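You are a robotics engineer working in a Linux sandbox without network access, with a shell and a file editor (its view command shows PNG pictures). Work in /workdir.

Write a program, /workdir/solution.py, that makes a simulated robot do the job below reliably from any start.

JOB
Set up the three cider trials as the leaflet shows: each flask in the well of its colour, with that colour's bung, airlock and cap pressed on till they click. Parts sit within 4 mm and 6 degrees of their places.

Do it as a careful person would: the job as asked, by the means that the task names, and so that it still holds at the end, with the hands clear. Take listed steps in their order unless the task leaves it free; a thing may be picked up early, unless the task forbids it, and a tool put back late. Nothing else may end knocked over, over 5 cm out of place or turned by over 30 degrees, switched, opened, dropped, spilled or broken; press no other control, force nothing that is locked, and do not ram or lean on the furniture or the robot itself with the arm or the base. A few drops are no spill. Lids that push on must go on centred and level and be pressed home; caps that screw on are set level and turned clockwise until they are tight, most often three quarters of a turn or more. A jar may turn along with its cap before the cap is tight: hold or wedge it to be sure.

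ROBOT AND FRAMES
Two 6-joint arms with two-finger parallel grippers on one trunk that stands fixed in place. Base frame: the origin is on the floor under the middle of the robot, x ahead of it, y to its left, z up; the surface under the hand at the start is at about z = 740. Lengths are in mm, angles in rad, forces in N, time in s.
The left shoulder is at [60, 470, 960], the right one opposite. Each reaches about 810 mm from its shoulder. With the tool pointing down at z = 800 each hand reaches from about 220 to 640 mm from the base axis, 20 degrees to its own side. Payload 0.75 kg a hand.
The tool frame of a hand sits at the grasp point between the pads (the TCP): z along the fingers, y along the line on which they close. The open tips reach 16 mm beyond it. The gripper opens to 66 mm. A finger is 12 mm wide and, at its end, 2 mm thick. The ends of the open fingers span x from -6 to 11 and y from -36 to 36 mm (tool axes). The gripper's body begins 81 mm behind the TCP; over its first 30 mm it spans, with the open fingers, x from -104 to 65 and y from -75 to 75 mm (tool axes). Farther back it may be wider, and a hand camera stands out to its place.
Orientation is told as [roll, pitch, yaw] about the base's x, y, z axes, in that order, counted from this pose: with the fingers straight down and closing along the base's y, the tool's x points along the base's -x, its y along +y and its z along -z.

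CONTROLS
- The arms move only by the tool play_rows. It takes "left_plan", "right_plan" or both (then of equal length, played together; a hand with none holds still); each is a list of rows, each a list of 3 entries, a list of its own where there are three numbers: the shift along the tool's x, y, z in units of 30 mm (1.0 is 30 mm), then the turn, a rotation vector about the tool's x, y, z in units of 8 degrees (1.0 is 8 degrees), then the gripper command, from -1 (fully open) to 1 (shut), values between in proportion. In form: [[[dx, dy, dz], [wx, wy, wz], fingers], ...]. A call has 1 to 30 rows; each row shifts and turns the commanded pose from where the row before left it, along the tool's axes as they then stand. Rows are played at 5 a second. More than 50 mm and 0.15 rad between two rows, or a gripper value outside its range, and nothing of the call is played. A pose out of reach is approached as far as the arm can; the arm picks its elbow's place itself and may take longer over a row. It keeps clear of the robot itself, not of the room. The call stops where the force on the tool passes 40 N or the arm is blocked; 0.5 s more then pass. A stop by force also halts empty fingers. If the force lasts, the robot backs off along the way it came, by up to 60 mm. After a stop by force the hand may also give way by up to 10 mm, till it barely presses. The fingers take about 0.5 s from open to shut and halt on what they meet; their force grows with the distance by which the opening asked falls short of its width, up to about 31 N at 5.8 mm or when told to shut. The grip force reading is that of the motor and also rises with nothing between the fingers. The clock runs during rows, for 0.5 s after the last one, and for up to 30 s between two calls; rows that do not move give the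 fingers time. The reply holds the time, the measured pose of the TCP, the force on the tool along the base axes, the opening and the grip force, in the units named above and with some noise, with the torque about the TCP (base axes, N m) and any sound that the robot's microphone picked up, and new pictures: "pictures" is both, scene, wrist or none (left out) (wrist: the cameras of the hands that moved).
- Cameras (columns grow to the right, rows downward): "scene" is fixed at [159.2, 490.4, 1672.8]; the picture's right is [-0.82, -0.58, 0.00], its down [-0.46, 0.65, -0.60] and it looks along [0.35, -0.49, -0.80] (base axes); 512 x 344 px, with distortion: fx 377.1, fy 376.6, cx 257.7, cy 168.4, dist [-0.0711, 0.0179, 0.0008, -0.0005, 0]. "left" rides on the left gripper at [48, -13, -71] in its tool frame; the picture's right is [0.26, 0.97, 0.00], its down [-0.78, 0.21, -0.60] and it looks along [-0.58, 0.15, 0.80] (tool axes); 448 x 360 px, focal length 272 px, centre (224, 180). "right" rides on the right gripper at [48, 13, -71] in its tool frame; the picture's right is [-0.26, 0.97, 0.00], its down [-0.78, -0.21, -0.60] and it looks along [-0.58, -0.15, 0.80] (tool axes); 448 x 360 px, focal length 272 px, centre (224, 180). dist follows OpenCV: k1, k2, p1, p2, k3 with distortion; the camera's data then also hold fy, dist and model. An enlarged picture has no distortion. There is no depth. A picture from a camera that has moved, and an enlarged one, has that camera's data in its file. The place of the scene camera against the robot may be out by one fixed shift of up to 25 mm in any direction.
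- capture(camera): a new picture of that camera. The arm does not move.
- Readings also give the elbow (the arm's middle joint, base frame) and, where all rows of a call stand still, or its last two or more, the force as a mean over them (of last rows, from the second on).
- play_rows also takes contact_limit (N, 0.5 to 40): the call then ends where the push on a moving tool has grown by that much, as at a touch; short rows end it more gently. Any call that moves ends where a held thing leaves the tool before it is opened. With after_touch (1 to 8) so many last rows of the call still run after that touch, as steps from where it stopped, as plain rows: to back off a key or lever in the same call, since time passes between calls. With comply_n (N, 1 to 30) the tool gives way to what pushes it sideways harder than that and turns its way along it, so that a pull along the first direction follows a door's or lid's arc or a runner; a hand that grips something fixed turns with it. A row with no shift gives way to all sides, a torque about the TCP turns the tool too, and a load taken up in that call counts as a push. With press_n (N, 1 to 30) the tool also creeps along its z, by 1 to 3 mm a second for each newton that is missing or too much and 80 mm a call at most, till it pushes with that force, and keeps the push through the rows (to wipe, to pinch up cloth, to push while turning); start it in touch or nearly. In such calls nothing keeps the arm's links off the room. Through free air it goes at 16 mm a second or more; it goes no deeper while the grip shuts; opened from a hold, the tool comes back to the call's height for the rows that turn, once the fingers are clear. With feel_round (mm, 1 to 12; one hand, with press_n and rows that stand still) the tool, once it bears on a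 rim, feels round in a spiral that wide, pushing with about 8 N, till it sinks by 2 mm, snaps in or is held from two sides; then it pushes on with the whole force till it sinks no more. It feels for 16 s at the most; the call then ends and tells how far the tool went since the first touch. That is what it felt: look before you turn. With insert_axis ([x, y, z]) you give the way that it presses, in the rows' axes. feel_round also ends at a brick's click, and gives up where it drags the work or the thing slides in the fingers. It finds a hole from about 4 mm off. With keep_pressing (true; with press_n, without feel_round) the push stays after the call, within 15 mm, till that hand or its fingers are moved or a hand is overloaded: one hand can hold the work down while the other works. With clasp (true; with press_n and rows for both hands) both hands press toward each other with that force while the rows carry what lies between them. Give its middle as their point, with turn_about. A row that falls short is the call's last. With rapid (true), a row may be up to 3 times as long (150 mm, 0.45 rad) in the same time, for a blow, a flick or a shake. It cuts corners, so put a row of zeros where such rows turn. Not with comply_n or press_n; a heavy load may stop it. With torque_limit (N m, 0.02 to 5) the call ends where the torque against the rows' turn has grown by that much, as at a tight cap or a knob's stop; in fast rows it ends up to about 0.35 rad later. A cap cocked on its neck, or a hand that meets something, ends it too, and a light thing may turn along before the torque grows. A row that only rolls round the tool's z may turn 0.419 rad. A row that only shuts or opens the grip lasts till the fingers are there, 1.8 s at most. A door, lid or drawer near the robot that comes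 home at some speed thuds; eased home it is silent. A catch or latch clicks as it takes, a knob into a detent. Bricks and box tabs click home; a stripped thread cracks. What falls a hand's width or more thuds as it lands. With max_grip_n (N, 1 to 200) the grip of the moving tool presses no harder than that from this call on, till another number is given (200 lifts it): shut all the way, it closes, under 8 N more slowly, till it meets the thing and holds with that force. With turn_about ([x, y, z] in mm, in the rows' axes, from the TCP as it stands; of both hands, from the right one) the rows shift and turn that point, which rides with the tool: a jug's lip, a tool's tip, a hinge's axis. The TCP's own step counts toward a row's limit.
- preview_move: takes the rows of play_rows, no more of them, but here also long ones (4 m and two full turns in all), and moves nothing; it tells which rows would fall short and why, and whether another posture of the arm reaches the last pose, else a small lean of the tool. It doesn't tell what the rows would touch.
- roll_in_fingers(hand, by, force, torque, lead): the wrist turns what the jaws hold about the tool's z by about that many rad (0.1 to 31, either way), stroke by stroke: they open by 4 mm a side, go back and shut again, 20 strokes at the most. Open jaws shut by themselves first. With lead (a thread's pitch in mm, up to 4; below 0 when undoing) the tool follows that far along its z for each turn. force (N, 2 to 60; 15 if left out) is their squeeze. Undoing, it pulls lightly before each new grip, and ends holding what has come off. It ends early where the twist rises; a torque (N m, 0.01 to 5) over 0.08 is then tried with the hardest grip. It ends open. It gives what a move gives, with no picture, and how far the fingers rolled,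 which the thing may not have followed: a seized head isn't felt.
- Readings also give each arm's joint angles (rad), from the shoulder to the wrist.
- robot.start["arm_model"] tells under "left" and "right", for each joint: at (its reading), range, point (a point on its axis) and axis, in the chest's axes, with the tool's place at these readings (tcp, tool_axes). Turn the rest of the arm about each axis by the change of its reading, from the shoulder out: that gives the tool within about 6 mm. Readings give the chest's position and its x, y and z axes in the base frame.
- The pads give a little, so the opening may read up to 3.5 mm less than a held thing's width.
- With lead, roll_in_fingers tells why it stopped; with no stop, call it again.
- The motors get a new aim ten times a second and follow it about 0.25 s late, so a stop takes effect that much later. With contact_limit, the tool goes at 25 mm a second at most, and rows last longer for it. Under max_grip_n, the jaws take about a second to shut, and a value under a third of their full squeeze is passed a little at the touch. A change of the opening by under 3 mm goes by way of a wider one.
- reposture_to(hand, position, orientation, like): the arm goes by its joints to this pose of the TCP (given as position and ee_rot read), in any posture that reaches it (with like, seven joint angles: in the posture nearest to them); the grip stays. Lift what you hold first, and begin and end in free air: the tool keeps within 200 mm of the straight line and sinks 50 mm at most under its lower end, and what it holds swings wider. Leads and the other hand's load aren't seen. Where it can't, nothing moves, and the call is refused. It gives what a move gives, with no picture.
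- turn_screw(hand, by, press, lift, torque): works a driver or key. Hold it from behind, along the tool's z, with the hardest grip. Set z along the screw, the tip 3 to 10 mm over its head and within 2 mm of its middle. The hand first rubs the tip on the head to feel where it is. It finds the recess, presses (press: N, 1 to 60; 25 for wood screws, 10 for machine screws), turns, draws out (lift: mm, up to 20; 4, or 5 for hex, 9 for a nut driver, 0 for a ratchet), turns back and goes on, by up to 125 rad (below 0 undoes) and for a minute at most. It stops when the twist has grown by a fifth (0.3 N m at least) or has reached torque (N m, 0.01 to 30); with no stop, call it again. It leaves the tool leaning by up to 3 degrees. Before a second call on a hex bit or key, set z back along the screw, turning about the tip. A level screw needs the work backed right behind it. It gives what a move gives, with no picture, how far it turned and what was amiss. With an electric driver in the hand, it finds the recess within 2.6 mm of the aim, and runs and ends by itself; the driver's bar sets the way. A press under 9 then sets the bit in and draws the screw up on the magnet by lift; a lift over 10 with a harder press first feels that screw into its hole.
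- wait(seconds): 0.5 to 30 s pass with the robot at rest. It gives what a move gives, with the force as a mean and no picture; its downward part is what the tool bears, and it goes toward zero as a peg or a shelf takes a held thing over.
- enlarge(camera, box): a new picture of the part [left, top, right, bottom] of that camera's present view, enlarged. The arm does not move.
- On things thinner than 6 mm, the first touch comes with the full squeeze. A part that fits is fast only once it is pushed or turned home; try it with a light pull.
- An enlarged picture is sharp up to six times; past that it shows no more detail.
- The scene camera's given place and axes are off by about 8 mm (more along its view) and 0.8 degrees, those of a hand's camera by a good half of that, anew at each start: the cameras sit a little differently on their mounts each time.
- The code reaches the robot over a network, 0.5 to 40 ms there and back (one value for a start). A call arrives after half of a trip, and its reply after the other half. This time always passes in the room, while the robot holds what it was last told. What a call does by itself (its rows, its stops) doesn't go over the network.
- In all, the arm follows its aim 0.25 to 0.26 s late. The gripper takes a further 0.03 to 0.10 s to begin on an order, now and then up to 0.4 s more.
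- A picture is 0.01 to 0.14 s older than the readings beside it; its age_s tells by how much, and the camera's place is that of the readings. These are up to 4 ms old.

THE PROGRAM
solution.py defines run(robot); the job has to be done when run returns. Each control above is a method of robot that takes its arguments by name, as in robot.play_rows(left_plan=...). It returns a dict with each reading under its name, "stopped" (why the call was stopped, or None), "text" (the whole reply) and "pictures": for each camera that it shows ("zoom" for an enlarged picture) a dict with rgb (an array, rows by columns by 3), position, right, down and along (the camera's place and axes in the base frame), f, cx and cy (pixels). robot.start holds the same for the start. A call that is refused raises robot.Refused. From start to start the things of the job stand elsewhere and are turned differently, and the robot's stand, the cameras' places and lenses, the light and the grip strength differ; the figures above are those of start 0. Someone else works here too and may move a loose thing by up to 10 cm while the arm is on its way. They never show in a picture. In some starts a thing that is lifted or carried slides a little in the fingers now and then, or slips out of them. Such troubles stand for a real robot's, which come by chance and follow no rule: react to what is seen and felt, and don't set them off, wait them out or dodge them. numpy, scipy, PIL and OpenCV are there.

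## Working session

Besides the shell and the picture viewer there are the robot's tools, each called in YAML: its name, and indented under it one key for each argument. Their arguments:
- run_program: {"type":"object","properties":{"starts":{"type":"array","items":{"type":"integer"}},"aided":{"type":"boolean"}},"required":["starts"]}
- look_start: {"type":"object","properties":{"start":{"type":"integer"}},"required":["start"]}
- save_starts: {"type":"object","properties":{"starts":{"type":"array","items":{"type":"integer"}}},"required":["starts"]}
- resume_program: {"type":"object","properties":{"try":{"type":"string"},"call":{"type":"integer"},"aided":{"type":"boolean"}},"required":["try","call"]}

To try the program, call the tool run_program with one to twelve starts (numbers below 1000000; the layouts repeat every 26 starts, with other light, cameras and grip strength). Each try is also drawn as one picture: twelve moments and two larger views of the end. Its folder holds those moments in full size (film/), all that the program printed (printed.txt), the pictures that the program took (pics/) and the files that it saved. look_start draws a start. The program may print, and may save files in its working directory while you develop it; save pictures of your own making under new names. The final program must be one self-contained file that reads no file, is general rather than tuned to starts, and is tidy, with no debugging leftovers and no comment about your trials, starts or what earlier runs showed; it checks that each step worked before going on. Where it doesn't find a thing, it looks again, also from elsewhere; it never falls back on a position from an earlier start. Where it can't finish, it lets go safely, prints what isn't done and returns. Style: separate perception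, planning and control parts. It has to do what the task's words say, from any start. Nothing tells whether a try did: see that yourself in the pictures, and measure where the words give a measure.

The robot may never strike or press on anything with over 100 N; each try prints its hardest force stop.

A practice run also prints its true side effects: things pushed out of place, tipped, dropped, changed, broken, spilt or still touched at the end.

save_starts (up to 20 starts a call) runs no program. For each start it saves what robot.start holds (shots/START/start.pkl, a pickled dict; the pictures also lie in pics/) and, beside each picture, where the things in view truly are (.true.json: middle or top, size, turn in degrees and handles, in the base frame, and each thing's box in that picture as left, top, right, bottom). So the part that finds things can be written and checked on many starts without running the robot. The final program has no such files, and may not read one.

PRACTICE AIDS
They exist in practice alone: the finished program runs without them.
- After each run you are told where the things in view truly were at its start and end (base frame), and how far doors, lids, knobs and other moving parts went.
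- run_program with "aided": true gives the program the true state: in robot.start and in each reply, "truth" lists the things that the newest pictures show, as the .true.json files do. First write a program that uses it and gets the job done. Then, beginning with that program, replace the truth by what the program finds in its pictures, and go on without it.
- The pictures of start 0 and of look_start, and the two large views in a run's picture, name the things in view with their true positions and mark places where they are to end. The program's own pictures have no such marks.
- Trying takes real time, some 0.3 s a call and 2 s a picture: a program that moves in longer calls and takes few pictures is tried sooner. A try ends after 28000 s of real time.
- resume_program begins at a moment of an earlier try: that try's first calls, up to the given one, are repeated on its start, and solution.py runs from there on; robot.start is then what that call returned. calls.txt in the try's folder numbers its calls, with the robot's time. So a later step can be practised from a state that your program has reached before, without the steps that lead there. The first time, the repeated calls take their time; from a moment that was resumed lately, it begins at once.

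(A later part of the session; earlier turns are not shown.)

```bash
cd /workdir && sed -n 1,330p src/d_planning.py
```

```text
# ======================================================================================
# Planning
# ======================================================================================

ROBOT_BODY = [Solid(box((-300, 185), (-700, 700), (600, 838)))] + [
    Solid(box((-60, 150), (y - 90, y + 90), (800, 1030))) for y in (-470, 470)]
STRAY_FLASK = Solid(revolved([(140, 0), (140, SHAPES["flask"].height)]))
FINGER_GAP = 7.0
EASY_TORQUE, MOST_TORQUE = 10.8, 11.8
TIP_CENTRE = np.array([np.mean(TIP_X), 0, TIP_Z])


class Room:
    """The table and a set of solids to keep clear of."""

    ENOUGH = 60.0

    def __init__(self, solids):
        self.solids = solids
        self.lows = np.array([solid.corners.min(axis=0) for solid in self.solids])
        self.highs = np.array([solid.corners.max(axis=0) for solid in self.solids])

    def gap(self, points, enough=ENOUGH):
        """The least distance of the points from the solids, up to what is enough."""
        lows, highs, least = self.lows - enough, self.highs + enough, enough
        for i in np.nonzero(np.all((lows < points.max(axis=0)) & (highs > points.min(axis=0)), axis=1))[0]:
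            near = points[np.all((points > lows[i]) & (points < highs[i]), axis=1)]
            least = self.solids[i].distance(near).min(initial=least)
        return least

    def clearance(self, kinematics, q, opening, load=()):
        """How free an arm is; the farther a part is from the fingertips, the more room it asks for."""
        elbow, wrist, _, tool = kinematics.links(q)
        fingers, body = transform(tool, finger_skin(opening)), transform(tool, BODY_SKIN)
        gaps = [self.gap(fingers), fingers[:, 2].min() - TABLE + 8,
                self.gap(body) - 4, body[:, 2].min() - TABLE - 4,
                self.gap(np.linspace((elbow + wrist) / 2, wrist, 6), 2 * self.ENOUGH) - FOREARM_RADIUS - 8]
        if len(load):
            carried = transform(tool, load)
            gaps += [self.gap(carried), carried[:, 2].min() - TABLE]
        return min(gaps)


@dataclass(eq=False)
class Grip:
    """The tool's pose in a round thing's frame, up to a spin about the thing's axis.

    The fingers come down at least as far apart as the opening, and shut to between the two widths.
    """
    pose: np.ndarray
    widths: tuple
    opening: float
    cost: float = 0.0
    square: bool = True


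def grips_on(width, floor, overshoot, tilts, flips=(0,)):
    """Grips square to the axis, whose fingertips end at the floor's height and reach a little past it."""
    grips = []
    for tilt, flip in itertools.product(np.array(tilts) * DEG, flips):
        axes = leaning(0, tilt) @ turn_z(flip * np.pi)
        tip = np.array([overshoot, 0, np.ptp(TIP_X) / 2]) * np.sin(tilt) + UP * floor
        grips.append(Grip(make_pose(tip - axes @ TIP_CENTRE, axes), (width, width), width + 2 * FINGER_GAP))
    return grips


GRIPS = {
    "flask": grips_on(36, 104, 12, range(0, 61, 5)),
    "bung": grips_on(34, 19, 7, range(0, 56, 5)) + grips_on(34, 19.5, 7, (130, 135, 140), flips=(0, 1)),
    "cap": grips_on(39, 3.5, 7, range(0, 56, 5)) + grips_on(39, 6.5, 7, (130, 135, 140), flips=(0, 1)),
    "airlock": grips_on(32, 44, 9, range(10, 91, 5), flips=(0, 1)),
}

# Where else a part can be held: the height of a point on its axis, the tool's tilts from the axis, the angle of
# the closing line from square to the axis (both in degrees), the width there, and a cost.
HOLDS = {
    "flask": [],
    "bung": [(24, range(0, 66, 5), 0, 34, 0.5), (22, range(70, 151, 10), 0, 34, 4.0),
             (20, range(155, 176, 10), 0, 34, 6.0), (8, range(70, 181, 10), 0, 24.8, 5.0),
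             (14.5, range(70, 111, 10), 90, 29, 5.0)],
    "cap": [(10, range(0, 66, 5), 0, 39, 0.5), (8, range(70, 151, 10), 0, 39, 4.0),
            (6, range(155, 176, 10), 0, 39, 6.0), (8, range(70, 111, 10), 90, 16, 5.0)],
    "airlock": [*((height, range(30, 151, 10), 0, 32, 0.5) for height in (39, 49, 60, 70)),
                (21, range(60, 151, 5), 0, 15.6, 1.0), (8, range(60, 121, 10), 0, 7.6, 3.0)],
}


@functools.cache
def makeshift_grips(kind):
    """Grips that only serve to move a part: on any hold, also askew or with one finger close by."""
    skin, grips = np.vstack([solid.surface(3) for solid in SHAPES[kind].body]), []
    for height, tilts, closing, width, cost in HOLDS[kind]:
        for tilt, roll in itertools.product(tilts, range(0, 360, 10)):
            axes = leaning(0, tilt * DEG) @ turn_z(roll * DEG)
            skew = abs(np.arcsin(min(abs(axes[2, 1]), 1)) / DEG - closing)
            pose = make_pose(UP * height - axes @ (TIP_CENTRE - 4.5 * UP), axes)
            local = transform(inverse(pose), skin)
            between = local[covered(FINGER_END[:, ::2], local[:, ::2], 0.0), 1]
            spare = np.ptp(between) - width
            for gaps in ((6, 6), (2, 8), (8, 2)) if skew < 36 and -2 < spare < 14 else ():
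                low, high = between.min() - gaps[0], between.max() + gaps[1]
                price = cost + 0.1 * abs(spare) + (skew / 24) ** 2 + 1.5 * (gaps[0] != gaps[1])
                if high - low < FULL_OPENING and (tilt % 180 or roll == 0):
                    grips.append(Grip(shifted(pose, axes[:, 1] * (low + high) / 2), (width, width + max(spare, 0)),
                                      high - low, price, square=False))
    return grips


@dataclass
class Stance:
    """A hand holding a thing at one place, and how wide it can open there."""
    hand: str
    grip: Grip
    pose: np.ndarray
    tool: np.ndarray
    q: np.ndarray
    opening: float
    cost: float


class Site:
    """A place of a thing, with the best stance there for each hand and grip."""

    GOOD_CLEARANCE = 10.0

    def __init__(self, world, kind, pose, room, grips=None, pressing=False, spins=None, least_clearance=2.0, floor=1.0):
        self.world, self.room, self.least_clearance, self.floor = world, room, least_clearance, TABLE + floor
        self.grips = GRIPS[kind] if grips is None else grips
        if spins is None:
            spins = np.arange(-150, -29, 3) if is_lying(pose) else np.arange(0, 360, 7.5)
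        self.poses = pose @ make_pose(axes=turn_z(np.array(spins) * DEG))
        self.tools = self.poses @ np.reshape([grip.pose for grip in self.grips], (-1, 1, 4, 4))
        self.rise = 45.0 + (WELL_DEPTH if kind == "flask" else 0)
        common = 3.2 * self.tools[..., 2, 1] ** 2 + 0.5 * (1 - self.tools[..., 2, 2] ** 2) * (1 + pressing)
        common += np.array([grip.cost for grip in self.grips])[:, None]
        for mishap in world.mishaps:
            common += 2.0 * np.all(np.abs(self.tools - mishap)[..., 2:] < [0.25, 15], axis=(-1, -2))
        self.postures, self.costs, self.stances = {}, {}, {}
        for hand, arm in world.arms.items():
            q, above = arm.posture(self.tools), arm.posture(backed_out(self.tools, self.rise))
            cost = common + arm.kinematics.strain(q, pressing) + 0.5 * np.abs(q - above).max(axis=-1)
            if kind == "flask":
                torque = arm.kinematics.gravity(q, SHAPES[kind].mass)[..., 1]
                cost += np.where(pressing & (torque > MOST_TORQUE), np.inf, (torque - EASY_TORQUE).clip(0) ** 2)
            self.postures[hand], self.costs[hand] = q, np.nan_to_num(cost, nan=np.inf, posinf=np.inf)

    def bounds(self, hand):
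        return self.costs[hand].min(axis=1)

    def stance(self, hand, index):
        if (hand, index) not in self.stances:
            best = None
            for spin in np.argsort(self.costs[hand][index]):
                if self.costs[hand][index, spin] >= (best.cost if best else np.inf):
                    break
                best = cheapest(best, self.tried(hand, index, spin))
            self.stances[hand, index] = best
        return self.stances[hand, index]

    def tried(self, hand, index, spin):
        arm, grip, tool = self.world.arms[hand], self.grips[index], self.tools[index, spin]
        q = self.postures[hand][index, spin]

        def clearance(opening):
            if transform(tool, finger_skin(opening))[:, 2].min() < self.floor:
                return -np.inf
            least = self.room.clearance(arm.kinematics, q, opening)
            for distance in (20, self.rise) if least > self.least_clearance else ():
                above = arm.kinematics.solve(backed_out(tool, distance))
                least = min(least, self.room.clearance(arm.kinematics, above, opening))
            return least

        least = clearance(grip.opening)
        if least < self.least_clearance:
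            return None
        openings = (opening for opening in (FULL_OPENING, min(grip.opening + 8, FULL_OPENING))
                    if clearance(opening) > min(least, self.GOOD_CLEARANCE) - 0.5)
        cost = self.costs[hand][index, spin] + 2 * (max(self.GOOD_CLEARANCE - least, 0) / 8) ** 2 + max(-least, 0)
        return Stance(hand, grip, self.poses[spin], tool, q, next(openings, grip.opening), cost)


@dataclass
class Transfer:
    """The stances in which one hand takes a thing and, unless it is to go onto the table, puts it home."""
    take: Stance
    bring: Stance = None

    @property
    def cost(self):
        return self.take.cost + (self.bring.cost if self.bring else 0.0)


def cheapest(*options):
    return min(filter(None, options), key=lambda option: option.cost, default=None)


def transfer_bounds(*sites):
    return sorted((bound, hand, index) for hand in HANDS
                  for index, bound in enumerate(sum(site.bounds(hand) for site in sites)))


def best_transfer(*sites, limit=np.inf):
    """The best hand and grip for one site, or for two one after the other; None if they cost over the limit."""
    best = None
    for bound, hand, index in transfer_bounds(*sites):
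        if bound >= limit:
            break
        stances = list(itertools.takewhile(bool, (site.stance(hand, index) for site in sites)))
        if len(stances) == len(sites) and Transfer(*stances).cost < limit:
            best = Transfer(*stances)
            limit = best.cost
    return best


class Roadmap:
    """Finds a short free path for one arm, through raised postures or, if need be, through random ones."""

    MARGIN = 24.0
    HEIGHTS = (870, 930, 990, 1050, 1110)

    def __init__(self, world, hand, room, goal, tight_way):
        self.world, self.room, self.arm, self.tight_way = world, room, world.arms[hand], tight_way
        self.kinematics, self.held, self.load = self.arm.kinematics, world.held_by(hand), world.carried_skin(hand)
        self.nodes, self.legs = [self.kinematics.solve(self.arm.tool()), goal], {}
        self.ends = [(self.kinematics.forward(q)[:3, 3], self.clearance(q)) for q in self.nodes]

    def clearance(self, q):
        return self.room.clearance(self.kinematics, q, self.arm.state.opening, self.load)

    def is_free(self, q):
        """Near its ends a path may be as tight as they are."""
        position = self.kinematics.forward(q)[:3, 3]
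        needs = (gap - 2 + 0.2 * max(norm(position - at) - self.tight_way, 0) for at, gap in self.ends)
        return self.clearance(q) >= min(self.MARGIN, *needs)

    def upright(self, postures):
        """The postures, turned about the tool so that a held flask stands upright."""
        if not self.held or self.held.kind != "flask":
            return postures
        tools, axis = self.kinematics.forward(postures), self.world.local_pose(self.held)[:3, 2]
        for tool in tools:
            tool[:3, :3] = shortest_turn(tool[:3, :3] @ axis, UP) @ tool[:3, :3]
        return self.kinematics.solve(tools)

    def add(self, postures):
        postures = self.upright(np.reshape(postures, (-1, 6)))
        self.nodes += [q for q in postures[self.kinematics.allows(postures)] if self.is_free(q)]

    def raised(self, q):
        """The posture at greater heights, drawn in as far as it must be."""
        tool, inward = self.kinematics.forward(q), -turn_z(q[0])[:, 0] * np.arange(0, 200, 20)[:, None]
        for height in self.HEIGHTS:
            postures = self.arm.posture(shifted(tool, inward + UP * (height - tool[2, 3])))
            if height > tool[2, 3] + 25:
                yield from postures[np.abs(postures - q).max(axis=1) < 1.3][:1]

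    def free_leg(self, a, b):
        """Postures from one to the other by the joints; None if the arm cannot go that way."""
        leg = np.vstack([a, self.upright(np.linspace(a, b, int(self.kinematics.effort(a, b) / 20) + 2)[1:])])
        if self.held and self.held.kind == "flask":
            torques = self.kinematics.gravity(leg, self.held.shape.mass)[:, 1]
            if not (self.kinematics.allows(leg[1:], slack=0.1).all() and np.abs(np.diff(leg, axis=0)).max() < 0.4
                    and torques.max() < max(MOST_TORQUE, torques[0], torques[-1]) + 0.1):
                return None
        return leg if all(map(self.is_free, leg[1:-1])) else None

    def search(self):
        """Tries the shortest path that is left, again and again, till all its legs are free."""
        nodes = np.array(self.nodes)
        lengths = self.kinematics.effort(*np.broadcast_arrays(nodes[:, None], nodes)) + 40
        while True:
            distances, following = dijkstra(lengths.T, indices=1, return_predecessors=True)
            if np.isinf(distances[0]):
                return None
            node, legs = 0, []
            while node != 1:
                pair = node, following[node]
                if pair not in self.legs:
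                    self.legs[pair] = self.free_leg(*nodes[list(pair)])
                if self.legs[pair] is None:
                    lengths[pair] = lengths[pair[::-1]] = np.inf
                    break
                legs.append(self.legs[pair])
                node = pair[1]
            else:
                return legs

    def path(self):
        start, goal = self.nodes
        if np.isnan(self.nodes).any():
            return None
        self.add([q for anchor in (start, (start + goal) / 2, goal) for q in self.raised(anchor)])
        if legs := self.search():
            return legs
        random = np.random.default_rng(0)
        for spread, anchor in itertools.product((0.12, 0.3), (start, (start + goal) / 2, goal)):
            self.add(anchor + random.normal(0, spread, (20, 6)))
        return self.search()


class Planner:
    """Decides, from the world model alone, how things are taken, where they go and how to look."""

    DETOUR_COST, DEAD_END = 3.0, 10.0
    ROLLING_MARGIN = 5.0
    BESIDE_RACK = 430.0  # The table surely reaches this far to either side of the rack's middle.

    def __init__(self, world):
        self.world = world

    def room(self, without=(), arm=None):
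        """The furniture, the things that no hand holds, and an arm if one is named. Airlocks roll off at a touch."""
        solids = ROBOT_BODY + self.world.furniture() + (self.world.arm_solids(arm) if arm else [])
        for thing in self.world.known():
            if thing not in without and (thing.place not in HANDS or thing.place == arm):
                rolls = thing.kind == "airlock" and thing.place == "table"
                solids += [solid.grown(self.ROLLING_MARGIN * rolls) for solid in self.world.solids_of(thing)]
        for thing in self.world.things.values():
            if thing.kind == "flask" and not thing.place and thing.may_have_tumbled:
                solids.append(STRAY_FLASK.at(make_pose(thing.last_seen)))
            elif self.world.may_be_in_seat(thing):
                solids += [solid.grown(5) for solid in self.world.solids_of(thing, self.world.seat(thing))]
        return Room(solids)

    def later_room(self, thing):
        """The room as it may be when the thing's turn has come, with the stacks built that high."""
        solids = ROBOT_BODY + self.world.furniture()
        for neighbour in self.world.known("stand", *STACK):
            if neighbour is not thing:
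                level = STACK.index(neighbour.kind) if neighbour.kind in STACK else np.inf
```

```bash
cd /workdir && sed -n 331,700p src/d_planning.py
```

```text
                if level <= STACK.index(thing.kind):
                    solids += self.world.solids_of(neighbour, self.world.seat(neighbour))
                if level >= STACK.index(thing.kind) and neighbour.place == "table":
                    solids += self.world.solids_of(neighbour)
        return Room(solids)

    # ---- taking things to their places

    def site_of(self, thing, room, **options):
        return Site(self.world, thing.kind, self.world.pose(thing), room, **options)

    def seat_site(self, thing, room):
        return Site(self.world, thing.kind, self.world.seat(thing), room, pressing=True)

    def direct_transfer(self, thing, room):
        """The best way straight to the seat, and whether it is so good that none by the table can be better."""
        seat = self.seat_site(thing, room)
        direct, ideal = best_transfer(self.site_of(thing, room), seat), best_transfer(seat)
        return direct, not ideal or bool(direct) and direct.cost < ideal.cost + self.DETOUR_COST

    def pick_up(self, thing):
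        """The easiest way to take a thing, whatever the grip; or None."""
        room = self.room(without=[thing])
        plain = best_transfer(self.site_of(thing, room, grips=[
            grip for grip in GRIPS[thing.kind] if thing.kind != "airlock" or abs(grip.pose[2, 2]) < 0.7]))
        if plain and plain.cost < 1.5:
            return plain
        site = self.site_of(thing, room, grips=makeshift_grips(thing.kind), least_clearance=-7.0, floor=0.0)
        return best_transfer(site, limit=plain.cost if plain else np.inf) or plain

    def next_transfer(self, thing):
        """The thing's way to its seat, or the first part of a better one by a spot on the table."""
        direct, good = self.direct_transfer(thing, self.room(without=[thing]))
        if good:
            return direct
        first = self.pick_up(thing)
        if first and direct:
            limit = direct.cost - first.cost - 2
            return first if self.best_spot(thing, first.take.hand, first.take.grip, limit) else direct
        return first

    def next_to_move(self, parts):
        """The easiest to take of those parts that would be awkward later, and of those that crowd them."""
        parts = [part for part in parts if part.place == "table" and self.world.things["well", part.colour].place]

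        @functools.cache
        def cost(part):
            transfer = self.pick_up(part)
            return transfer.cost if transfer else np.inf

        awkward = [part for part in parts if not self.direct_transfer(part, self.later_room(part))[1]]
        cramped = [transform(self.world.pose(part), part.shape.skin) for part in awkward if cost(part) > 3]
        crowding = [part for part in parts if any(Room(self.world.solids_of(part)).gap(skin) < 25 for skin in cramped)]
        return min(awkward + crowding, key=cost, default=None)

    def free_spots(self, thing, grip, room):
        """Resting poses that suit a grip, in front of the rack and beside it, and how crowded each one is."""
        middle, tilts = self.world.rack_middle(), RESTING_TILTS[thing.kind]
        lean = angle_between(grip.pose[:3, 2], -UP) / DEG
        tilt = next((tilt for tilt in tilts if abs(lean - tilt) < 61), tilts[0])
        azimuths = azimuths_for(tilt, 12)
        step = 50 if len(azimuths) > 1 else 30
        ys = np.arange(max(middle[1] - self.BESIDE_RACK, -480), min(middle[1] + self.BESIDE_RACK, 480), step)
        for x, y in itertools.product(np.arange(270, middle[0] + 100, step), ys):
            for azimuth in azimuths:
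                pose = resting_pose(thing.kind, (x, y), azimuth, tilt=tilt)
                gap = room.gap(transform(pose, thing.shape.skin))
                if gap > 14:
                    yield pose, max(45 - gap, 0) / 20

    def best_spot(self, thing, hand, grip, limit=np.inf):
        """The stance in which to leave a thing on the table for the best way on to its seat; or None."""
        now, later = self.room(without=[thing]), self.later_room(thing)
        seat, options, best = self.seat_site(thing, later), [], None
        for pose, crowding in self.free_spots(thing, grip, Room(now.solids + later.solids)):
            spot = Site(self.world, thing.kind, pose, now, [grip], spins=range(0, 360, 10), floor=-5.0)
            if np.isfinite(spot.bounds(hand)[0]):
                again = Site(self.world, thing.kind, pose, later, spins=[-90] if is_lying(pose) else range(0, 360, 15))
                onward = min(transfer_bounds(again, seat)[0][0], self.DEAD_END)
                options.append((crowding + spot.bounds(hand)[0] + onward, crowding, spot, again))
        for bound, crowding, spot, again in sorted(options, key=lambda option: option[0])[:80]:
            if bound < limit - (0.3 if best else 0) and (stance := spot.stance(hand, 0)):
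                onward = best_transfer(again, seat, limit=self.DEAD_END)
                cost = crowding + stance.cost + (onward.cost if onward else self.DEAD_END)
                if cost < limit:
                    best, limit = stance, cost
        return best

    def put_away(self, thing):
        """The best stance in which to leave a held thing on the table, as it lies in the fingers; or None."""
        width = self.world.arms[thing.place].state.opening + 2
        grip = Grip(inverse(self.world.local_pose(thing)), (width, width), min(width + 2 * FINGER_GAP, FULL_OPENING))
        return self.best_spot(thing, thing.place, grip)

    # ---- paths

    def drawn_in(self, flask):
        """Where a hand must first slide a flask that stands too far out for the shoulder to lift it; or None."""
        arm, room = self.world.arms[flask.place], self.room()
        tool, skin = shifted(arm.tool(), 3 * UP), self.world.carried_skin(flask.place)
        inward = azimuth_of(arm.kinematics.shoulder - tool[:3, 3])
        for length, turn in itertools.product(range(0, 161, 10), np.array([0, 25, -25, 50, -50]) * DEG):
            way = shifted(tool, np.outer(np.linspace(0.3, 1, 4) * length, turn_z(inward + turn)[:, 0]))
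            if arm.kinematics.gravity(arm.kinematics.solve(way[-1]), flask.shape.mass)[1] < MOST_TORQUE - 0.1:
                if length == 0 or all(room.gap(transform(pose, skin)) > 5 for pose in way):
                    return way[-1] if length else None
        return None

    def route(self, hand, goal):
        """The legs of a free path to the goal, or None."""
        room = self.room(arm=other(hand))
        return Roadmap(self.world, hand, room, goal, 0).path() or Roadmap(self.world, hand, room, goal, 70).path()

    def parking(self, hand):
        tool = make_pose([330, 500 * SIDE[hand], 1060], leaning(0, 0))
        return self.world.arms[hand].kinematics.solve(tool)

    def is_clear(self, hand):
        arm = self.world.arms[hand]
        q = arm.kinematics.solve(arm.tool())
        return self.room().clearance(arm.kinematics, q, arm.state.opening, self.world.carried_skin(hand)) > 16

    def in_the_way(self, hand, q, other_arm=None):
        """Whether the other arm is close to this posture of the hand."""
        other_arm = other_arm or Room(self.world.arm_solids(other(hand)))
        elbow, wrist, _, tool = self.world.arms[hand].kinematics.links(q)
        return min(other_arm.gap(transform(tool, OPEN_HAND_SKIN)),
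                   other_arm.gap(np.linspace(elbow, wrist, 8), 100) - FOREARM_RADIUS) < 50

    # ---- looking

    def views_of(self, hand, centre, distance):
        """Poses of the tool with the centre in the camera's view, and the lines of sight."""
        azimuth, tilt, flip, aim, length = (values.ravel() for values in np.meshgrid(
            np.arange(0, 360, 15) * DEG, np.arange(-30, 61, 15) * DEG, (0, np.pi),
            np.array([18, 33, 46]) * DEG, distance * np.array([0.85, 1, 1.3, 1.7, 2.2])))
        axes = turn_z(azimuth) @ turn_y(-tilt) @ FINGERS_DOWN @ turn_z(flip)
        eye = self.world.arms[hand].mount()[:3, 3]
        local = np.column_stack([-np.sin(aim), np.full(len(aim), -eye[1] / 110), np.cos(aim)])
        sight_lines = np.einsum("nij,nj->ni", axes, local) * length[:, None]
        tools = make_pose(centre - sight_lines - axes @ eye, axes)
        reached = np.isfinite(self.world.arms[hand].posture(tools)[:, 0])
        return tools[reached], sight_lines[reached]

    def leaflet_views(self):
        """High postures over the rack's near side, from which each hand sees what stands behind it from two sides."""
        rack = self.world.rack_middle()
        for hand, slant in itertools.product(HANDS, (25 * DEG, 3 * DEG)):
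            arm = self.world.arms[hand]
            tools, sight_lines = self.views_of(hand, rack + [270, 0, 70], 330)
            postures = arm.posture(tools)
            cost = arm.kinematics.strain(postures, False) + np.linalg.norm(sight_lines, axis=1) / 200
            cost += 6 * np.abs(np.arctan2(sight_lines[:, 1], sight_lines[:, 0]) + SIDE[hand] * slant)
            cost += 100 * ((tools[:, 2, 3] < 990) | (np.abs(rack[0] - 45 - tools[:, 0, 3]) > 85))
            if cost.min(initial=100) < 100:
                yield hand, postures[cost.argmin()]

    def rough_shares(self, thing, scene, eyes):
        """About how much of a thing the scene lets one see from each eye."""
        marks = np.vstack(thing.shape.marks)
        probes = transform(self.world.pose(thing), marks[np.linspace(0, len(marks) - 1, 9).astype(int)])
        return 1 - np.mean([np.any([solid.hides(probe, eyes, 0) for solid in scene.solids], axis=0)
                            for probe in probes], axis=0)

    def path_to_view(self, hand, things, near=None, across=None, elevations=(15, 75), distance=150):
        """A path to a posture from which the hand's camera sees the things, or None: close to the posture
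        near, from about the given distance, and if it can, square to the level direction across."""
        world, arm = self.world, self.world.arms[hand]
        centre = np.mean([world.mark_centre(thing) for thing in things], axis=0)
        tools, sight_lines = self.views_of(hand, centre, distance)
        postures, lengths = arm.posture(tools), np.linalg.norm(sight_lines, axis=1)
        elevation = np.arcsin(-sight_lines[:, 2] / lengths) / DEG
        cost = 0.3 * np.abs(postures - (arm.state.q if near is None else near)) @ [2, 2, 2, 1, 1, 0.7]
        cost += 0.3 * arm.kinematics.strain(postures, False) + 0.7 * lengths / distance
        cost += np.maximum(elevations[0] - elevation, elevation - elevations[1]).clip(0) / 8
        if across is not None:
            cost += 5 * (sight_lines @ across / lengths) ** 2

        def with_shares(cost, shares):
            return cost + 5 * np.sum(np.maximum(0.9 - np.array(shares), 0), axis=0)

        scenes = [world.scene_for(thing, hand) for thing in things]
        hopes = with_shares(cost, [self.rough_shares(*pair, centre - sight_lines) for pair in zip(things, scenes)])
        room, other_arm = self.room(), Room(world.arm_solids(other(hand)))
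        free = (i for i in np.argsort(hopes) if not self.in_the_way(hand, postures[i], other_arm)
                and room.clearance(arm.kinematics, postures[i], arm.state.opening) > 18)
        views = []
        for i in itertools.islice(free, 120):
            shares = [world.share_in_sight(thing, hand, tools[i], scene=scene) for thing, scene in zip(things, scenes)]
            if min(shares) > 0.35:
                views.append((with_shares(cost[i], shares), i))
            if len(views) > 20:
                break
        paths = (self.route(hand, postures[i]) for _, i in sorted(views)[:8])
        return next(filter(None, paths), None)

    def window(self, hand, points):
        """The part of the camera's view to enlarge for these points, or None if that gains little."""
        arm = self.world.arms[hand]
        pixels = arm.lens.project(arm.camera(), points).clip(0, arm.lens.size)
        half = max((np.ptp(pixels, axis=0) / arm.lens.size).max(), 1 / 6) * arm.lens.size / 2
        if half[0] > 0.35 * arm.lens.size[0]:
            return None
        middle = ((pixels.min(axis=0) + pixels.max(axis=0)) / 2).clip(half, arm.lens.size - half)
        return [int(round(value)) for value in (*(middle - half), *(middle + half))]


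@dataclass(eq=False)
class View:
    """A posture from which to look at the table, and how well it shows each cell of that."""
    hand: str
    q: np.ndarray
    quality: np.ndarray


class Search:
    """Chooses views of the table by the chance that they show the things that are missing."""

    CELLS = box(np.arange(215, 800, 25), np.arange(-675, 676, 25), (TABLE + 10,))
    LEAST_PROMISE = 0.0012

    def __init__(self, planner, things):
        self.planner, self.world = planner, planner.world
        self.cells, self.chances = self.CELLS.copy(), {}
        for ledge in self.world.ledges():
            self.cells[ledge.distance(self.CELLS - 5 * UP) < 0, 2] = ledge.top + 10
        for thing in things:
            chance = np.ones(len(self.cells))
            if thing.may_have_tumbled:
                chance += 100 * np.exp(-0.5 * (np.linalg.norm(self.cells - thing.last_seen, axis=1) / 90) ** 2)
            self.chances[thing] = np.outer((0, 1) if thing.kind == "flask" else (1, 0.2), chance / chance.sum())
        self.views = []
        for hand, arm in self.world.arms.items():
            for x, y, z, turn, tilt in itertools.product(
                    range(240, 561, 80), range(-20, 621, 80), (1000, 1060), (-50, -25, 0, 25, 50), (-15, 5, 25)):
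                position = np.array([x, y * SIDE[hand], z])
                azimuth = azimuth_of(position - arm.kinematics.shoulder) + turn * DEG
                tool = make_pose(position, leaning(azimuth, tilt * DEG))
                q = arm.posture(tool)
                if arm.kinematics.strain(q, False) < 1.2:
                    self.views.append(View(hand, q, self.quality(hand, tool, [])))

    def quality(self, hand, tool, solids):
        """How well each cell is seen from above, as small parts need, and from the side, as flasks do."""
        arm = self.world.arms[hand]
        camera = tool @ arm.mount()
        eye = camera[:3, 3]
        seen = arm.lens.contains(arm.lens.project(camera, self.cells), 25)
        for solid in finger_solids(tool, FULL_OPENING) + solids:
            seen[seen] = ~solid.hides(eye, self.cells[seen], 4)
        distance = np.linalg.norm(self.cells - eye, axis=1)
        steepness = (eye[2] - self.cells[:, 2]) / distance
        return seen * np.array([np.clip((620 - distance) / 200, 0, 1) * (steepness > 0.55),
                                np.clip((800 - distance) / 250, 0, 1) * np.clip((0.82 - steepness) / 0.1, 0, 1)])

    def next_view(self, hands):
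        """The hand and the posture that promise most, or None when little is left to see."""
        missing = [chance for thing, chance in self.chances.items() if not thing.place]
        chance, room, best = np.mean(missing, axis=0), self.planner.room(), None

        def promise(view):
            travel = np.abs(view.q - self.world.arms[view.hand].state.q).sum()
            return (chance * view.quality).sum() / (1 + 0.12 * travel)

        # A view can only get worse by what stands in the room, so only the most hopeful need a closer check.
        for view in sorted((view for view in self.views if view.hand in hands), key=promise, reverse=True):
            if promise(view) <= (promise(best) if best else self.LEAST_PROMISE):
                break
            kinematics = self.world.arms[view.hand].kinematics
            free = room.clearance(kinematics, view.q, FULL_OPENING) > 25
            view.quality = free * self.quality(view.hand, kinematics.forward(view.q), room.solids[len(ROBOT_BODY):])
            if promise(view) > (promise(best) if best else self.LEAST_PROMISE):
                best = view
        if best is None:
            return None
        self.views.remove(best)
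        for chance in self.chances.values():
            chance *= 1 - 0.75 * best.quality
        return best.hand, best.q
```

```bash
cd /workdir && cat src/e_control.py
```

```text
# ======================================================================================
# Control
# ======================================================================================

class Setback(Exception):
    """A step did not work out; it may be tried again."""


class Arm:
    """Moves one arm. Its aim, the commanded posture, runs ahead of the joints by their sag and friction."""

    OWN_SAG = np.array([0, 3.6, 1.5, 28, 5.9, 0]) * 1e-3
    LOAD_SAG = np.array([0, 4.7, 6.0, 60, 19, 0]) * 1e-3
    FRICTION = np.array([4.5, 1.3, 3.3, 1.3, 1.5, 4.0]) * 1e-3
    FRICTION_PER_TORQUE = np.array([0, 1.6, 0.7, 0, 0, 0]) * 1e-3

    def __init__(self, robot, hand):
        self.robot, self.world, self.hand = robot, robot.world, hand
        self.model = self.world.arms[hand]
        self.kinematics = self.model.kinematics
        self.aim, self.borne, self.fingers = None, 0.0, -1.0

    @property
    def q(self):
        return self.model.state.q

    @property
    def opening(self):
        return self.model.state.opening

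    def read(self, reply):
        q = self.kinematics.solve(read_pose(reply, self.hand))
        rough = self.kinematics.from_reading(reply[f"{self.hand}_joint angles"])
        if not np.abs(q - rough).max() < 0.03:
            q = rough
        if self.aim is None:
            self.aim = self.aim_at_rest(q, self.borne)
        self.model.take(ArmState(q, reply[f"{self.hand}_opening"], self.kinematics.gravity(q, self.borne)))

    # ---- the joints' softness

    def aim_at_rest(self, q, load):
        """The aim that would hold the posture if there were no friction."""
        own = self.kinematics.gravity(q, 0.0)
        return q - self.OWN_SAG * own - self.LOAD_SAG * (self.kinematics.gravity(q, load) - own)

    def friction(self, q):
        """How far the aim must run ahead of each joint before that moves."""
        return self.FRICTION + self.FRICTION_PER_TORQUE * np.abs(self.kinematics.gravity(q, self.borne))

    def lag(self):
        return self.aim - self.aim_at_rest(self.q, self.borne)

    # ---- rows

    def row(self, step=np.eye(4)):
        return [(step[:3, 3] / 30).tolist(), (rotation_vector(step) / (8 * DEG)).round(8).tolist(), self.fingers]

    def rows_through(self, aims):
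        poses, rows = self.kinematics.forward(aims), []
        for before, after in zip(poses, poses[1:]):
            step = inverse(before) @ after
            parts = int(max(norm(step[:3, 3]) / 48, norm(rotation_vector(step)) / 0.145)) + 1
            stations = [blend(before, after, share) for share in np.linspace(0, 1, parts + 1)]
            rows += [self.row(inverse(a) @ b) for a, b in zip(stations, stations[1:])]
        return rows + [self.row()]

    def play(self, aims):
        """Takes the aim through these, and notices if the arm is stopped or a held thing is gone."""
        aims = np.array([self.aim, *aims])
        if np.isnan(aims).any():
            raise Setback(f"the {self.hand} hand cannot reach that far")
        rows = self.rows_through(aims)
        for part in np.array_split(np.arange(len(rows)), -(-len(rows) // 30)):
            reply = self.robot.call("play_rows", **{f"{self.hand}_plan": [rows[i] for i in part]}, pictures="none")
            held = self.world.held_by(self.hand)
            if held and self.opening < 3:
                self.world.lost(held)
                self.borne, self.aim = 0.0, self.aim_at_rest(self.q, 0.0)
                raise Setback(f"the {held} slipped out of the fingers")
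            if reply["stopped"]:
                self.aim = self.aim_at_rest(self.q, self.borne)
                raise Setback(f"the {self.hand} hand was stopped: {reply['stopped']}")
        self.aim = aims[-1]

    def set_opening(self, opening):
        self.fingers = float(np.clip(1 - 2 * opening / FULL_OPENING, -1, 1))
        self.play([])

    # ---- moves by the joints

    def without_turn(self, aims, point):
        """Aims with the tool's axes as they are commanded now, which take the point where the given ones do."""
        axes = self.kinematics.forward(self.aim)[:3, :3]
        _, wrists, _, tools = self.kinematics.links(np.array(aims))
        poses = make_pose(wrists + self.kinematics.hand * axes[:, 2], axes)
        return self.kinematics.solve(shifted(poses, transform(tools[-1], point) - transform(poses[-1], point)))

    def follow(self, path, push=None, point=None):
        """Goes through joint readings: in free air, or in touch and bearing down with the push.

        If only a point of the tool matters, the rows are mere shifts, which repeat far better than turns.
        """
        lag, aims = self.lag(), []
        self.borne = self.world.load(self.hand) - (push or 0) / GRAVITY
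        for before, q in zip([self.q, *path], path):
            lag = np.clip(lag + 6 * (q - before), -self.friction(q), self.friction(q))
            aims.append(self.aim_at_rest(q, self.borne) + lag)
        self.play(aims if point is None else self.without_turn(aims, point))
        if push is None:
            # A joint that has just run trails by its friction, any other by no more; the rest is the model's error.
            friction = self.friction(self.q)
            lag = np.where(np.abs(lag) > 0.9 * friction, lag, self.lag().clip(-friction, friction))
            self.aim = self.aim_at_rest(self.q, self.borne) + lag

    def paced(self, start, poses, pace):
        """Joint readings from the start through true poses, at most pace mm apart, eased in and out."""
        corners = np.vstack([start, self.model.reading_for(np.array(poses), self.world.load(self.hand))])
        if np.isnan(corners).any():
            raise Setback(f"the {self.hand} hand cannot reach that far")
        effort = np.cumsum([0, *(self.kinematics.efforts(corners, lever=300) + 1e-6)])
        count = int(effort[-1] / pace) + 1
        speed = np.convolve(np.ones(count), np.ones(3 if count > 2 else 1))
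        stations = np.cumsum(speed) / speed.sum() * effort[-1]
        return [*np.column_stack([np.interp(stations, effort, joint) for joint in corners.T])]

    def travel(self, legs):
        """Goes along the legs of a path; each is a row of true postures."""
        path, pace = [self.q], 30 if self.world.held_by(self.hand) else 45
        for leg in legs:
            path += self.paced(path[-1], self.kinematics.forward(leg[1:]), pace)
        self.follow(path[1:])

    def slide(self, goal, push=None):
        """Goes straight to a true pose."""
        start = self.model.tool()
        count = int(norm(goal[:3, 3] - start[:3, 3]) / 25) + 1
        poses = [blend(start, goal, (i + 1) / count) for i in range(count)]
        self.follow(self.paced(self.q, poses, pace=12), push)

    def back_out(self, distance):
        """Raises the open hand along its pads."""
        self.get_to(backed_out(self.model.tool(), distance))

    def rise(self, height):
        self.get_to(shifted(self.model.tool(), UP * height))

    def get_to(self, goal):
        """Slides to a pose, and once more if a push that was left over has used up much of the way."""
        self.slide(goal)
        if norm(goal[:3, 3] - self.model.tool()[:3, 3]) > 12:
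            self.slide(goal)

    def relax(self):
        """Stops pushing and stops bearing, and stays where it is."""
        self.borne = 0.0
        self.play([self.aim_at_rest(self.q, 0.0)])

    # ---- fine moves

    def unturned(self, goal, point):
        """The tool with its axes as they are, and with one of its points where the goal has it."""
        tool = self.model.tool()
        return shifted(tool, transform(goal, point) - transform(tool, point))

    def shift(self, goal, point, push):
        """Takes a point of the tool to where the goal has it."""
        self.follow(self.paced(self.q, [self.unturned(goal, point)], pace=12), push, point)

    def run_in(self, goal):
        """The shift to a pose a little above the goal, from which waist, shoulder and elbow all have
        some way to run, the last two in the sense in which they would go on downwards."""
        size = 2.0 if self.borne > 0.2 else 1.0
        starts = shifted(backed_out(goal, 6 * size), circle(2.2 * size, 0, 24))
        q = self.kinematics.solve(goal)
        strokes = ((q - self.kinematics.solve(starts)) / self.friction(q))[:, :3]
        strokes *= np.sign(q - self.kinematics.solve(shifted(goal, UP)))[:3] * [0, 1, 1] + [1, 0, 0]
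        strokes[:, 0] = np.abs(strokes[:, 0])
        return starts[np.nan_to_num(strokes.min(axis=1), nan=-9).argmax(), :3, 3] - goal[:3, 3]

    def settle(self, goal, point, tolerance):
        """Comes down to a true pose till a point of the tool is within the tolerance of its place there.

        Each try takes the same run-in, so that friction holds the joints back alike and the miss can be made good.
        """
        run_in = self.run_in(goal)
        if norm(rotation_vector(goal @ inverse(self.model.tool()))) > 2 * DEG:
            self.slide(shifted(goal, run_in))
        held_up = []
        for allowance in (1, 1, 1, 1.2, 1.5, 2):
            end, path = self.unturned(goal, point), [self.q]
            for share in (1, 1, 0.6, 0.25, 0):
                path += self.paced(path[-1], [shifted(end, share * run_in)], pace=12)
            self.follow(path[1:], point=point)
            miss = transform(goal, point) - transform(self.model.tool(), point)
            held_up.append(miss[2] < -3)
            if norm(miss / tolerance) < allowance or sum(held_up[-2:]) == 2:
                break
        if norm(miss / tolerance) > 2.5:
            raise Setback(f"the {self.hand} hand does not get where it is sent")


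class Robot:
    """The two arms and their cameras; every reply goes into the world model."""

    def __init__(self, robot, world):
        self.robot, self.world = robot, world
        self.arms = {hand: Arm(self, hand) for hand in HANDS}
        self.read(robot.start)

    def read(self, reply):
        for hand, arm in self.arms.items():
            if f"{hand}_position" in reply:
                arm.read(reply)
        if re.search("snap|click", str(reply.get("heard"))):
            self.world.heard_click()

    def call(self, control, **arguments):
        try:
            reply = getattr(self.robot, control)(**arguments)
        except self.robot.Refused as refusal:
            raise Setback(f"{control} was refused: {refusal}") from refusal
        self.read(reply)
        return reply

    def picture(self, hand, window=None):
        """A new picture of a hand's camera, or an enlarged one of a window of its view."""
        if window is None:
            data = self.call("capture", camera=hand)["pictures"][hand]
        else:
            data = self.call("enlarge", camera=hand, box=window)["pictures"]["zoom"]
        return Picture(hand, data, {name: arm.state for name, arm in self.world.arms.items()})
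```

```bash
cd /workdir && cat src/f_skills.py src/g_job.py
```

```text
class Skills:
    """What the hands can do: go somewhere, look, search, take a thing, set it down, press it home."""

    PUSHES = {"flask": (0, 0, 0, 0, 7), "part": (0, 0, 2, 4, 7, 10, 13, 16, 20, 24)}
    MOUTH_TOLERANCE = np.array([1.1, 1.1, 2.5])

    def __init__(self, robot):
        self.world = World(robot.start)
        self.robot = Robot(robot, self.world)
        self.planner = Planner(self.world)
        self.arms = self.robot.arms

    # ---- moving

    def go(self, hand, q):
        """Takes an arm to a posture on a free path; the other arm gives way if it must."""
        path = None if self.planner.in_the_way(hand, q) else self.planner.route(hand, q)
        if path is None:
            self.park(other(hand))
            path = self.planner.route(hand, q)
        self.travel(hand, path)

    def park(self, hand):
        """Takes an arm out of the way; if the other one bars that, the other one goes first."""
        parking = self.planner.parking(hand)
        if np.abs(self.arms[hand].q - parking).max() > 0.15:
            path = self.planner.route(hand, parking)
            if path is None:
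                self.travel(other(hand), self.planner.route(other(hand), self.planner.parking(other(hand))))
            self.travel(hand, path or self.planner.route(hand, parking))

    def travel(self, hand, path):
        if path is None:
            raise Setback(f"the {hand} hand has no free path")
        self.arms[hand].travel(path)

    # ---- looking

    def look_closely(self, hand, things, margin=9):
        """Takes a picture that is enlarged around the things; tells which of them were seen."""
        marks = np.vstack([transform(self.world.pose(thing), mark) for thing in things for mark in thing.shape.marks])
        window = self.planner.window(hand, (marks[:, None] + box(*[(-margin, margin)] * 3)).reshape(-1, 3))
        return self.world.observe(self.robot.picture(hand, window), things)

    def look_around(self, hand):
        """Takes a whole picture, and a closer one of each patch that may be a missing thing."""
        picture = self.robot.picture(hand)
        seen = self.world.observe(picture)
        for thing in [thing for thing in seen if not thing.place and thing.kind in STACK]:
            for hint in self.world.candidates(thing, picture)[:1]:
                window = self.planner.window(hand, transform(hint.pose, thing.shape.skin * 1.5))
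                if window and hint.match > 0.45:
                    seen.update(self.world.observe(self.robot.picture(hand, window), [thing]))
        return seen

    def survey(self):
        """Calibrates the cameras and finds the rack, the leaflet and the loose things."""
        for hand in HANDS:
            self.arms[hand].set_opening(FULL_OPENING)
            self.park(hand)
        search, pictures = Search(self.planner, list(self.world.things.values())), []
        for hand in HANDS:
            for _ in range(6):
                self.go(*search.next_view([hand]))
                pictures.append(self.robot.picture(hand))
            self.world.calibrate_camera([picture for picture in pictures if picture.hand == hand])
        wells = [self.world.things["well", colour] for colour in COLOURS]
        self.world.review(pictures * 2, wells)
        while not all(well.place for well in wells) and (view := search.next_view(HANDS)):
            self.go(*view)
            pictures.append(self.robot.picture(view[0]))
            self.world.observe(pictures[-1], wells)
        if not self.world.known("well"):
            raise Setback("the rack is nowhere to be seen")
        for view in self.planner.leaflet_views():
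            self.go(*view)
            pictures.append(self.robot.picture(view[0]))
        self.world.locate_leaflet(pictures)
        if not self.world.leaflet:
            raise Setback("the leaflet is nowhere to be seen")
        for well in self.world.known("well"):
            well.place = "stack"
        self.world.review(pictures)
        self.search(search)

    def search(self, search):
        """Looks from one new place after another till nothing is missing or nothing is left unseen."""
        while any(not thing.place for thing in search.chances) and (view := search.next_view(HANDS)):
            self.go(*view)
            self.look_around(view[0])

    def find(self, thing):
        """Searches for the thing if it is missing, and for any flask that could be knocked over."""
        for hand in HANDS:
            if self.world.may_be_in_seat(thing):
                self.look_into_seat(hand, thing)
        missing = [t for t in self.world.things.values()
                   if not t.place and (t is thing or t.kind == "flask" and t.may_have_tumbled)]
        if missing:
            self.search(Search(self.planner, missing))
        if not thing.place:
            raise Setback(f"the {thing} is nowhere to be seen")

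    def look_into_seat(self, hand, thing):
        """Looks whether a thing that was dropped has fallen into its seat. A flask is then home."""
        self.park(other(hand))
        self.world.suppose_in_seat(thing)
        there = False
        try:
            if path := self.planner.path_to_view(hand, [thing], elevations=(20, 40), distance=260):
                self.travel(hand, path)
                there = self.look_around(hand)[thing] and self.look_closely(hand, [thing])[thing]
        finally:
            if not there:
                self.world.lost(thing)
        if there and thing.kind == "flask" and norm(self.world.off_seat(thing)) < 5:
            thing.place = "stack"

    # ---- taking

    def approach(self, thing, plan):
        """Looks at the thing with the hand that is to take it, and plans anew from what it sees."""
        checked_by = None
        for _ in range(6):
            self.find(thing)
            transfer = plan(thing) if thing.place == "table" else None
            if not transfer or transfer.take.hand == checked_by:
                return transfer
            hand, q = transfer.take.hand, transfer.take.q
            if self.planner.in_the_way(hand, q):
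                self.park(other(hand))
            if thing.kind == "flask":
                path = self.planner.path_to_view(hand, [thing], q, elevations=(25, 50), distance=230)
            else:
                path = self.planner.path_to_view(hand, [thing], q, elevations=(45, 60 if thing.may_have_tumbled else 85))
            if path:
                self.travel(hand, path)
                seen = self.look_around(hand)[thing]
                if thing.place and not (self.look_closely(hand, [thing])[thing] or seen):
                    self.world.lost(thing)
            checked_by = hand if thing.place else None
        raise Setback(f"the {thing} could not be made out")

    def take(self, thing, stance):
        """Comes down on the thing, grips it and lifts it."""
        hand, arm = stance.hand, self.arms[stance.hand]
        first = self.world.pose(thing)

        def above(height):
            return backed_out(self.world.pose(thing) @ inverse(first) @ stance.tool, height)

        arm.set_opening(stance.opening)
        self.go(hand, arm.kinematics.solve(above(40)))
        self.make_sure_of(thing, hand, first)
        arm.slide(above(14))
        self.make_sure_of(thing, hand, first)
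        arm.settle(above(0), TIP_CENTRE, np.array([2.0, 2.0, 1.8]))
        arm.set_opening(0)
        width = arm.opening
        if not stance.grip.widths[0] - 4.5 < width < stance.grip.widths[1] + 2.5:
            arm.set_opening(stance.opening)
            self.world.lost(thing)
            raise Setback(f"the fingers shut to {width:.0f} mm and not on the {thing}")
        self.world.grasped(thing, hand, stance.grip.square)
        if thing.kind == "flask" and (nearer := self.planner.drawn_in(thing)) is not None:
            arm.slide(nearer)
        arm.rise(45)

    def make_sure_of(self, thing, hand, pose):
        """A last look at a thing that is about to be taken; someone may have moved it."""
        if thing.kind == "flask":
            moved = self.world.has_left(thing, self.robot.picture(hand))
            if moved:
                self.world.lost(thing)
        elif self.world.share_in_sight(thing, hand) > 0.3:
            seen = self.world.observe(self.robot.picture(hand), [thing])[thing]
            moved = seen is False or norm(self.world.pose(thing)[:3, 3] - pose[:3, 3]) > 10
        else:
            moved = False
        if moved:
            raise Setback(f"the {thing} is not where it was")

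    # ---- bringing

    def tool_for(self, thing, pose, height=0.0):
        """The tool's pose that puts a held thing's foot and axis that high over the pose, with the least turn."""
        now = self.world.pose(thing)
        goal = make_pose(pose[:3, 3] + UP * height, shortest_turn(now[:3, 2], pose[:3, 2]) @ now[:3, :3])
        return goal @ inverse(self.world.local_pose(thing))

    def over_seat(self, thing, height):
        return self.tool_for(thing, self.world.seat(thing), height)

    def carry(self, thing, stance, height):
        """Brings a held thing to that height over the stance, and sees how it lies in the fingers."""
        hand = stance.hand
        self.go(hand, self.arms[hand].kinematics.solve(shifted(stance.tool, UP * height)))
        self.world.may_have_slid(thing, 2, 3 * DEG)
        if thing.kind in PARTS and self.world.share_in_sight(thing, hand) > 0.3:
            self.sight_held(hand, [thing])

    def sight_held(self, hand, things):
        """Looks at a held thing, the first one given, and more widely if it has slid."""
        if not self.look_closely(hand, things)[things[0]]:
            self.world.may_have_slid(things[0], 6, 10 * DEG)
            self.look_closely(hand, things, margin=25)

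    def landmarks(self, thing):
        """A held thing, and the part of its stack that shows best where it is to go."""
        support = self.world.support(thing)
        return [thing, self.world.support(support) if support.kind == "airlock" else support]

    def watch(self, thing):
        """Looks at a held thing and its stack from two sides with the other hand's camera."""
        watcher, pair, across = other(thing.place), self.landmarks(thing), None
        for _ in range(2):
            path = self.planner.path_to_view(watcher, pair, across=across, elevations=(10, 40), distance=250)
            if path is None:
                break
            self.travel(watcher, path)
            self.look_around(watcher)
            self.sight_held(watcher, pair)
            eye = self.arms[watcher].model.camera()[:3, 3]
            across = turn_z(azimuth_of(self.world.mark_centre(thing) - eye))[:, 0]

    def glance(self, thing):
        """One more look by the other hand's camera from where it is."""
        watcher = other(thing.place)
        if self.world.share_in_sight(thing, watcher) > 0.3:
            self.sight_held(watcher, self.landmarks(thing))

    def line_up(self, thing):
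        """Brings a held thing's foot just over the mouth into which it is to go."""
        arm, depth = self.arms[thing.place], SEAT_DEPTH[thing.kind]
        arm.slide(self.over_seat(thing, depth + 16))
        self.watch(thing)
        arm.slide(self.over_seat(thing, depth + 9))
        self.world.may_have_slid(thing, 0.5, 0.5 * DEG)
        self.glance(thing)
        arm.settle(self.over_seat(thing, depth + 4), self.world.local_pose(thing)[:3, 3], self.MOUTH_TOLERANCE)

    def press(self, thing):
        """Lowers a lined-up thing into its seat and bears down, harder and harder; tells whether it is home."""
        arm, depth = self.arms[thing.place], SEAT_DEPTH[thing.kind]
        for push in self.PUSHES["flask" if thing.kind == "flask" else "part"]:
            height = self.world.off_seat(thing)[2]
            if thing.clicked or height > depth - 3.5 and push > 2:
                break
            goal = self.over_seat(thing, max(height - 8, -1))
            if push == 0:
                arm.shift(goal, self.world.local_pose(thing)[:3, 3], push)
            else:
                arm.slide(goal, push)
        arm.relax()
        if thing.kind == "flask":
            self.world.may_have_slid(thing, 2, DEG)
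            self.glance(thing)
            return self.world.off_seat(thing)[2] < 4
        self.world.may_have_shifted(thing.colour)
        return thing.clicked

    def put_home(self, thing, stance):
        """Puts a held thing into its seat and lets go of it there."""
        depth = SEAT_DEPTH[thing.kind]
        self.carry(thing, stance, depth + 30)
        for _ in range(3):
            self.line_up(thing)
            if self.press(thing):
                self.let_go(thing, "stack", stance.opening)
                return self.check_seated(thing, other(stance.hand))
            self.arms[stance.hand].rise(depth + 16 - self.world.off_seat(thing)[2])
            self.world.may_have_slid(thing, 2, 3 * DEG)
        raise Setback(f"the {thing} does not go home")

    def check_seated(self, thing, watcher):
        """Sees that a part has stayed in its seat when the fingers left it."""
        if thing.kind in PARTS and self.world.share_in_sight(thing, watcher) > 0.6:
            if self.look_closely(watcher, [thing])[thing] is False and self.look_around(watcher)[thing] is False:
                self.world.lost(thing)
                raise Setback(f"the {thing} has not stayed in its place")

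    def set_down(self, thing, stance):
        """Leaves a held thing on the table."""
        arm = self.arms[stance.hand]
        self.carry(thing, stance, 40)
        arm.slide(self.tool_for(thing, stance.pose, 10))
        arm.slide(self.tool_for(thing, stance.pose, -2), push=1.5 + GRAVITY * thing.shape.mass)
        arm.relax()
        self.let_go(thing, "table", stance.opening)

    def let_go(self, thing, place, opening):
        arm = self.arms[thing.place]
        self.world.released(thing, place)
        arm.set_opening(opening)
        arm.back_out(45)
        arm.set_opening(FULL_OPENING)
# ======================================================================================
# The job
# ======================================================================================

class Job:
    """The leaflet's steps: all flasks, then all bungs, all airlocks and all caps."""

    TRIES = 7

    def __init__(self, robot):
        self.skills = Skills(robot)
        self.world, self.planner = self.skills.world, self.skills.planner
        self.steps = [self.world.things[kind, colour] for kind in STACK for colour in COLOURS]
        self.brought_forward, self.reasons = set(), {}

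    def do(self):
        self.persist(self.skills.survey)
        for thing in self.steps:
            if thing.kind == "flask":
                self.clear_the_way()
            if self.world.support(thing).place == "stack":
                self.persist(self.install, thing)

    def clear_the_way(self):
        """Moves those parts that would be awkward to take once the stacks stand."""
        while part := self.planner.next_to_move([p for p in self.world.known(*PARTS) if p not in self.brought_forward]):
            self.brought_forward.add(part)
            self.persist(self.bring_forward, part)

    def persist(self, action, *things):
        """Repeats an action till it goes through, or gives it up."""
        for _ in range(self.TRIES):
            try:
                return action(*things)
            except Setback as setback:
                self.reasons.update(dict.fromkeys(things, str(setback)))
                for hand in HANDS:
                    with contextlib.suppress(Setback):
                        self.back_off(hand)

    def attempt(self, skill, thing, stance):
        """Uses a skill in a stance; if that goes wrong, later plans will rather choose another one."""
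        try:
            skill(thing, stance)
        except Setback:
            self.world.mishaps.append(stance.tool)
            raise

    def back_off(self, hand):
        """Lifts a hand that is close to anything, without pulling out what has clicked home."""
        arm, held = self.skills.arms[hand], self.world.held_by(hand)
        if held and held.clicked:
            arm.relax()
            self.skills.let_go(held, "stack", arm.opening + 2 * FINGER_GAP)
        if not self.planner.is_clear(hand):
            arm.rise(45)
        if not held and arm.opening < FULL_OPENING - 3:
            arm.set_opening(FULL_OPENING)

    def empty_hands(self):
        for thing in filter(None, map(self.world.held_by, HANDS)):
            stance = self.planner.put_away(thing)
            if not stance:
                raise Setback(f"there is no place to leave the {thing}")
            self.attempt(self.skills.set_down, thing, stance)

    def bring_forward(self, part):
        """Moves a part to a spot where it will be easy to take once the stacks stand."""
        if part.place not in HANDS:
            self.empty_hands()
            if transfer := self.skills.approach(part, self.planner.pick_up):
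                self.attempt(self.skills.take, part, transfer.take)
        self.empty_hands()

    def install(self, thing):
        """Takes a thing to its seat, by way of the table if it needs another hand or grip."""
        for _ in range(4):
            self.empty_hands()
            transfer = self.skills.approach(thing, self.planner.next_transfer)
            if thing.place == "stack":
                return
            if not transfer:
                self.world.lost(thing)  # It may have been misjudged; the next try looks for it anew.
                break
            self.attempt(self.skills.take, thing, transfer.take)
            if transfer.bring:
                return self.attempt(self.skills.put_home, thing, transfer.bring)
        raise Setback(f"no hand can bring the {thing} to its place")

    def finish(self):
        """Takes the hands away and tells what is not done."""
        self.persist(self.empty_hands)
        for hand in HANDS:
            with contextlib.suppress(Setback):
                self.skills.park(hand)
        undone = [thing for thing in self.steps if thing.place != "stack"]
        for thing in undone:
            print(f"Not done: the {thing} is not in place; {self.reasons.get(thing, 'what it goes on is not there')}.")
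        if not undone:
            print("The three trials are set up.")


def run(robot):
    job = Job(robot)
    try:
        job.do()
    finally:
        job.finish()
```

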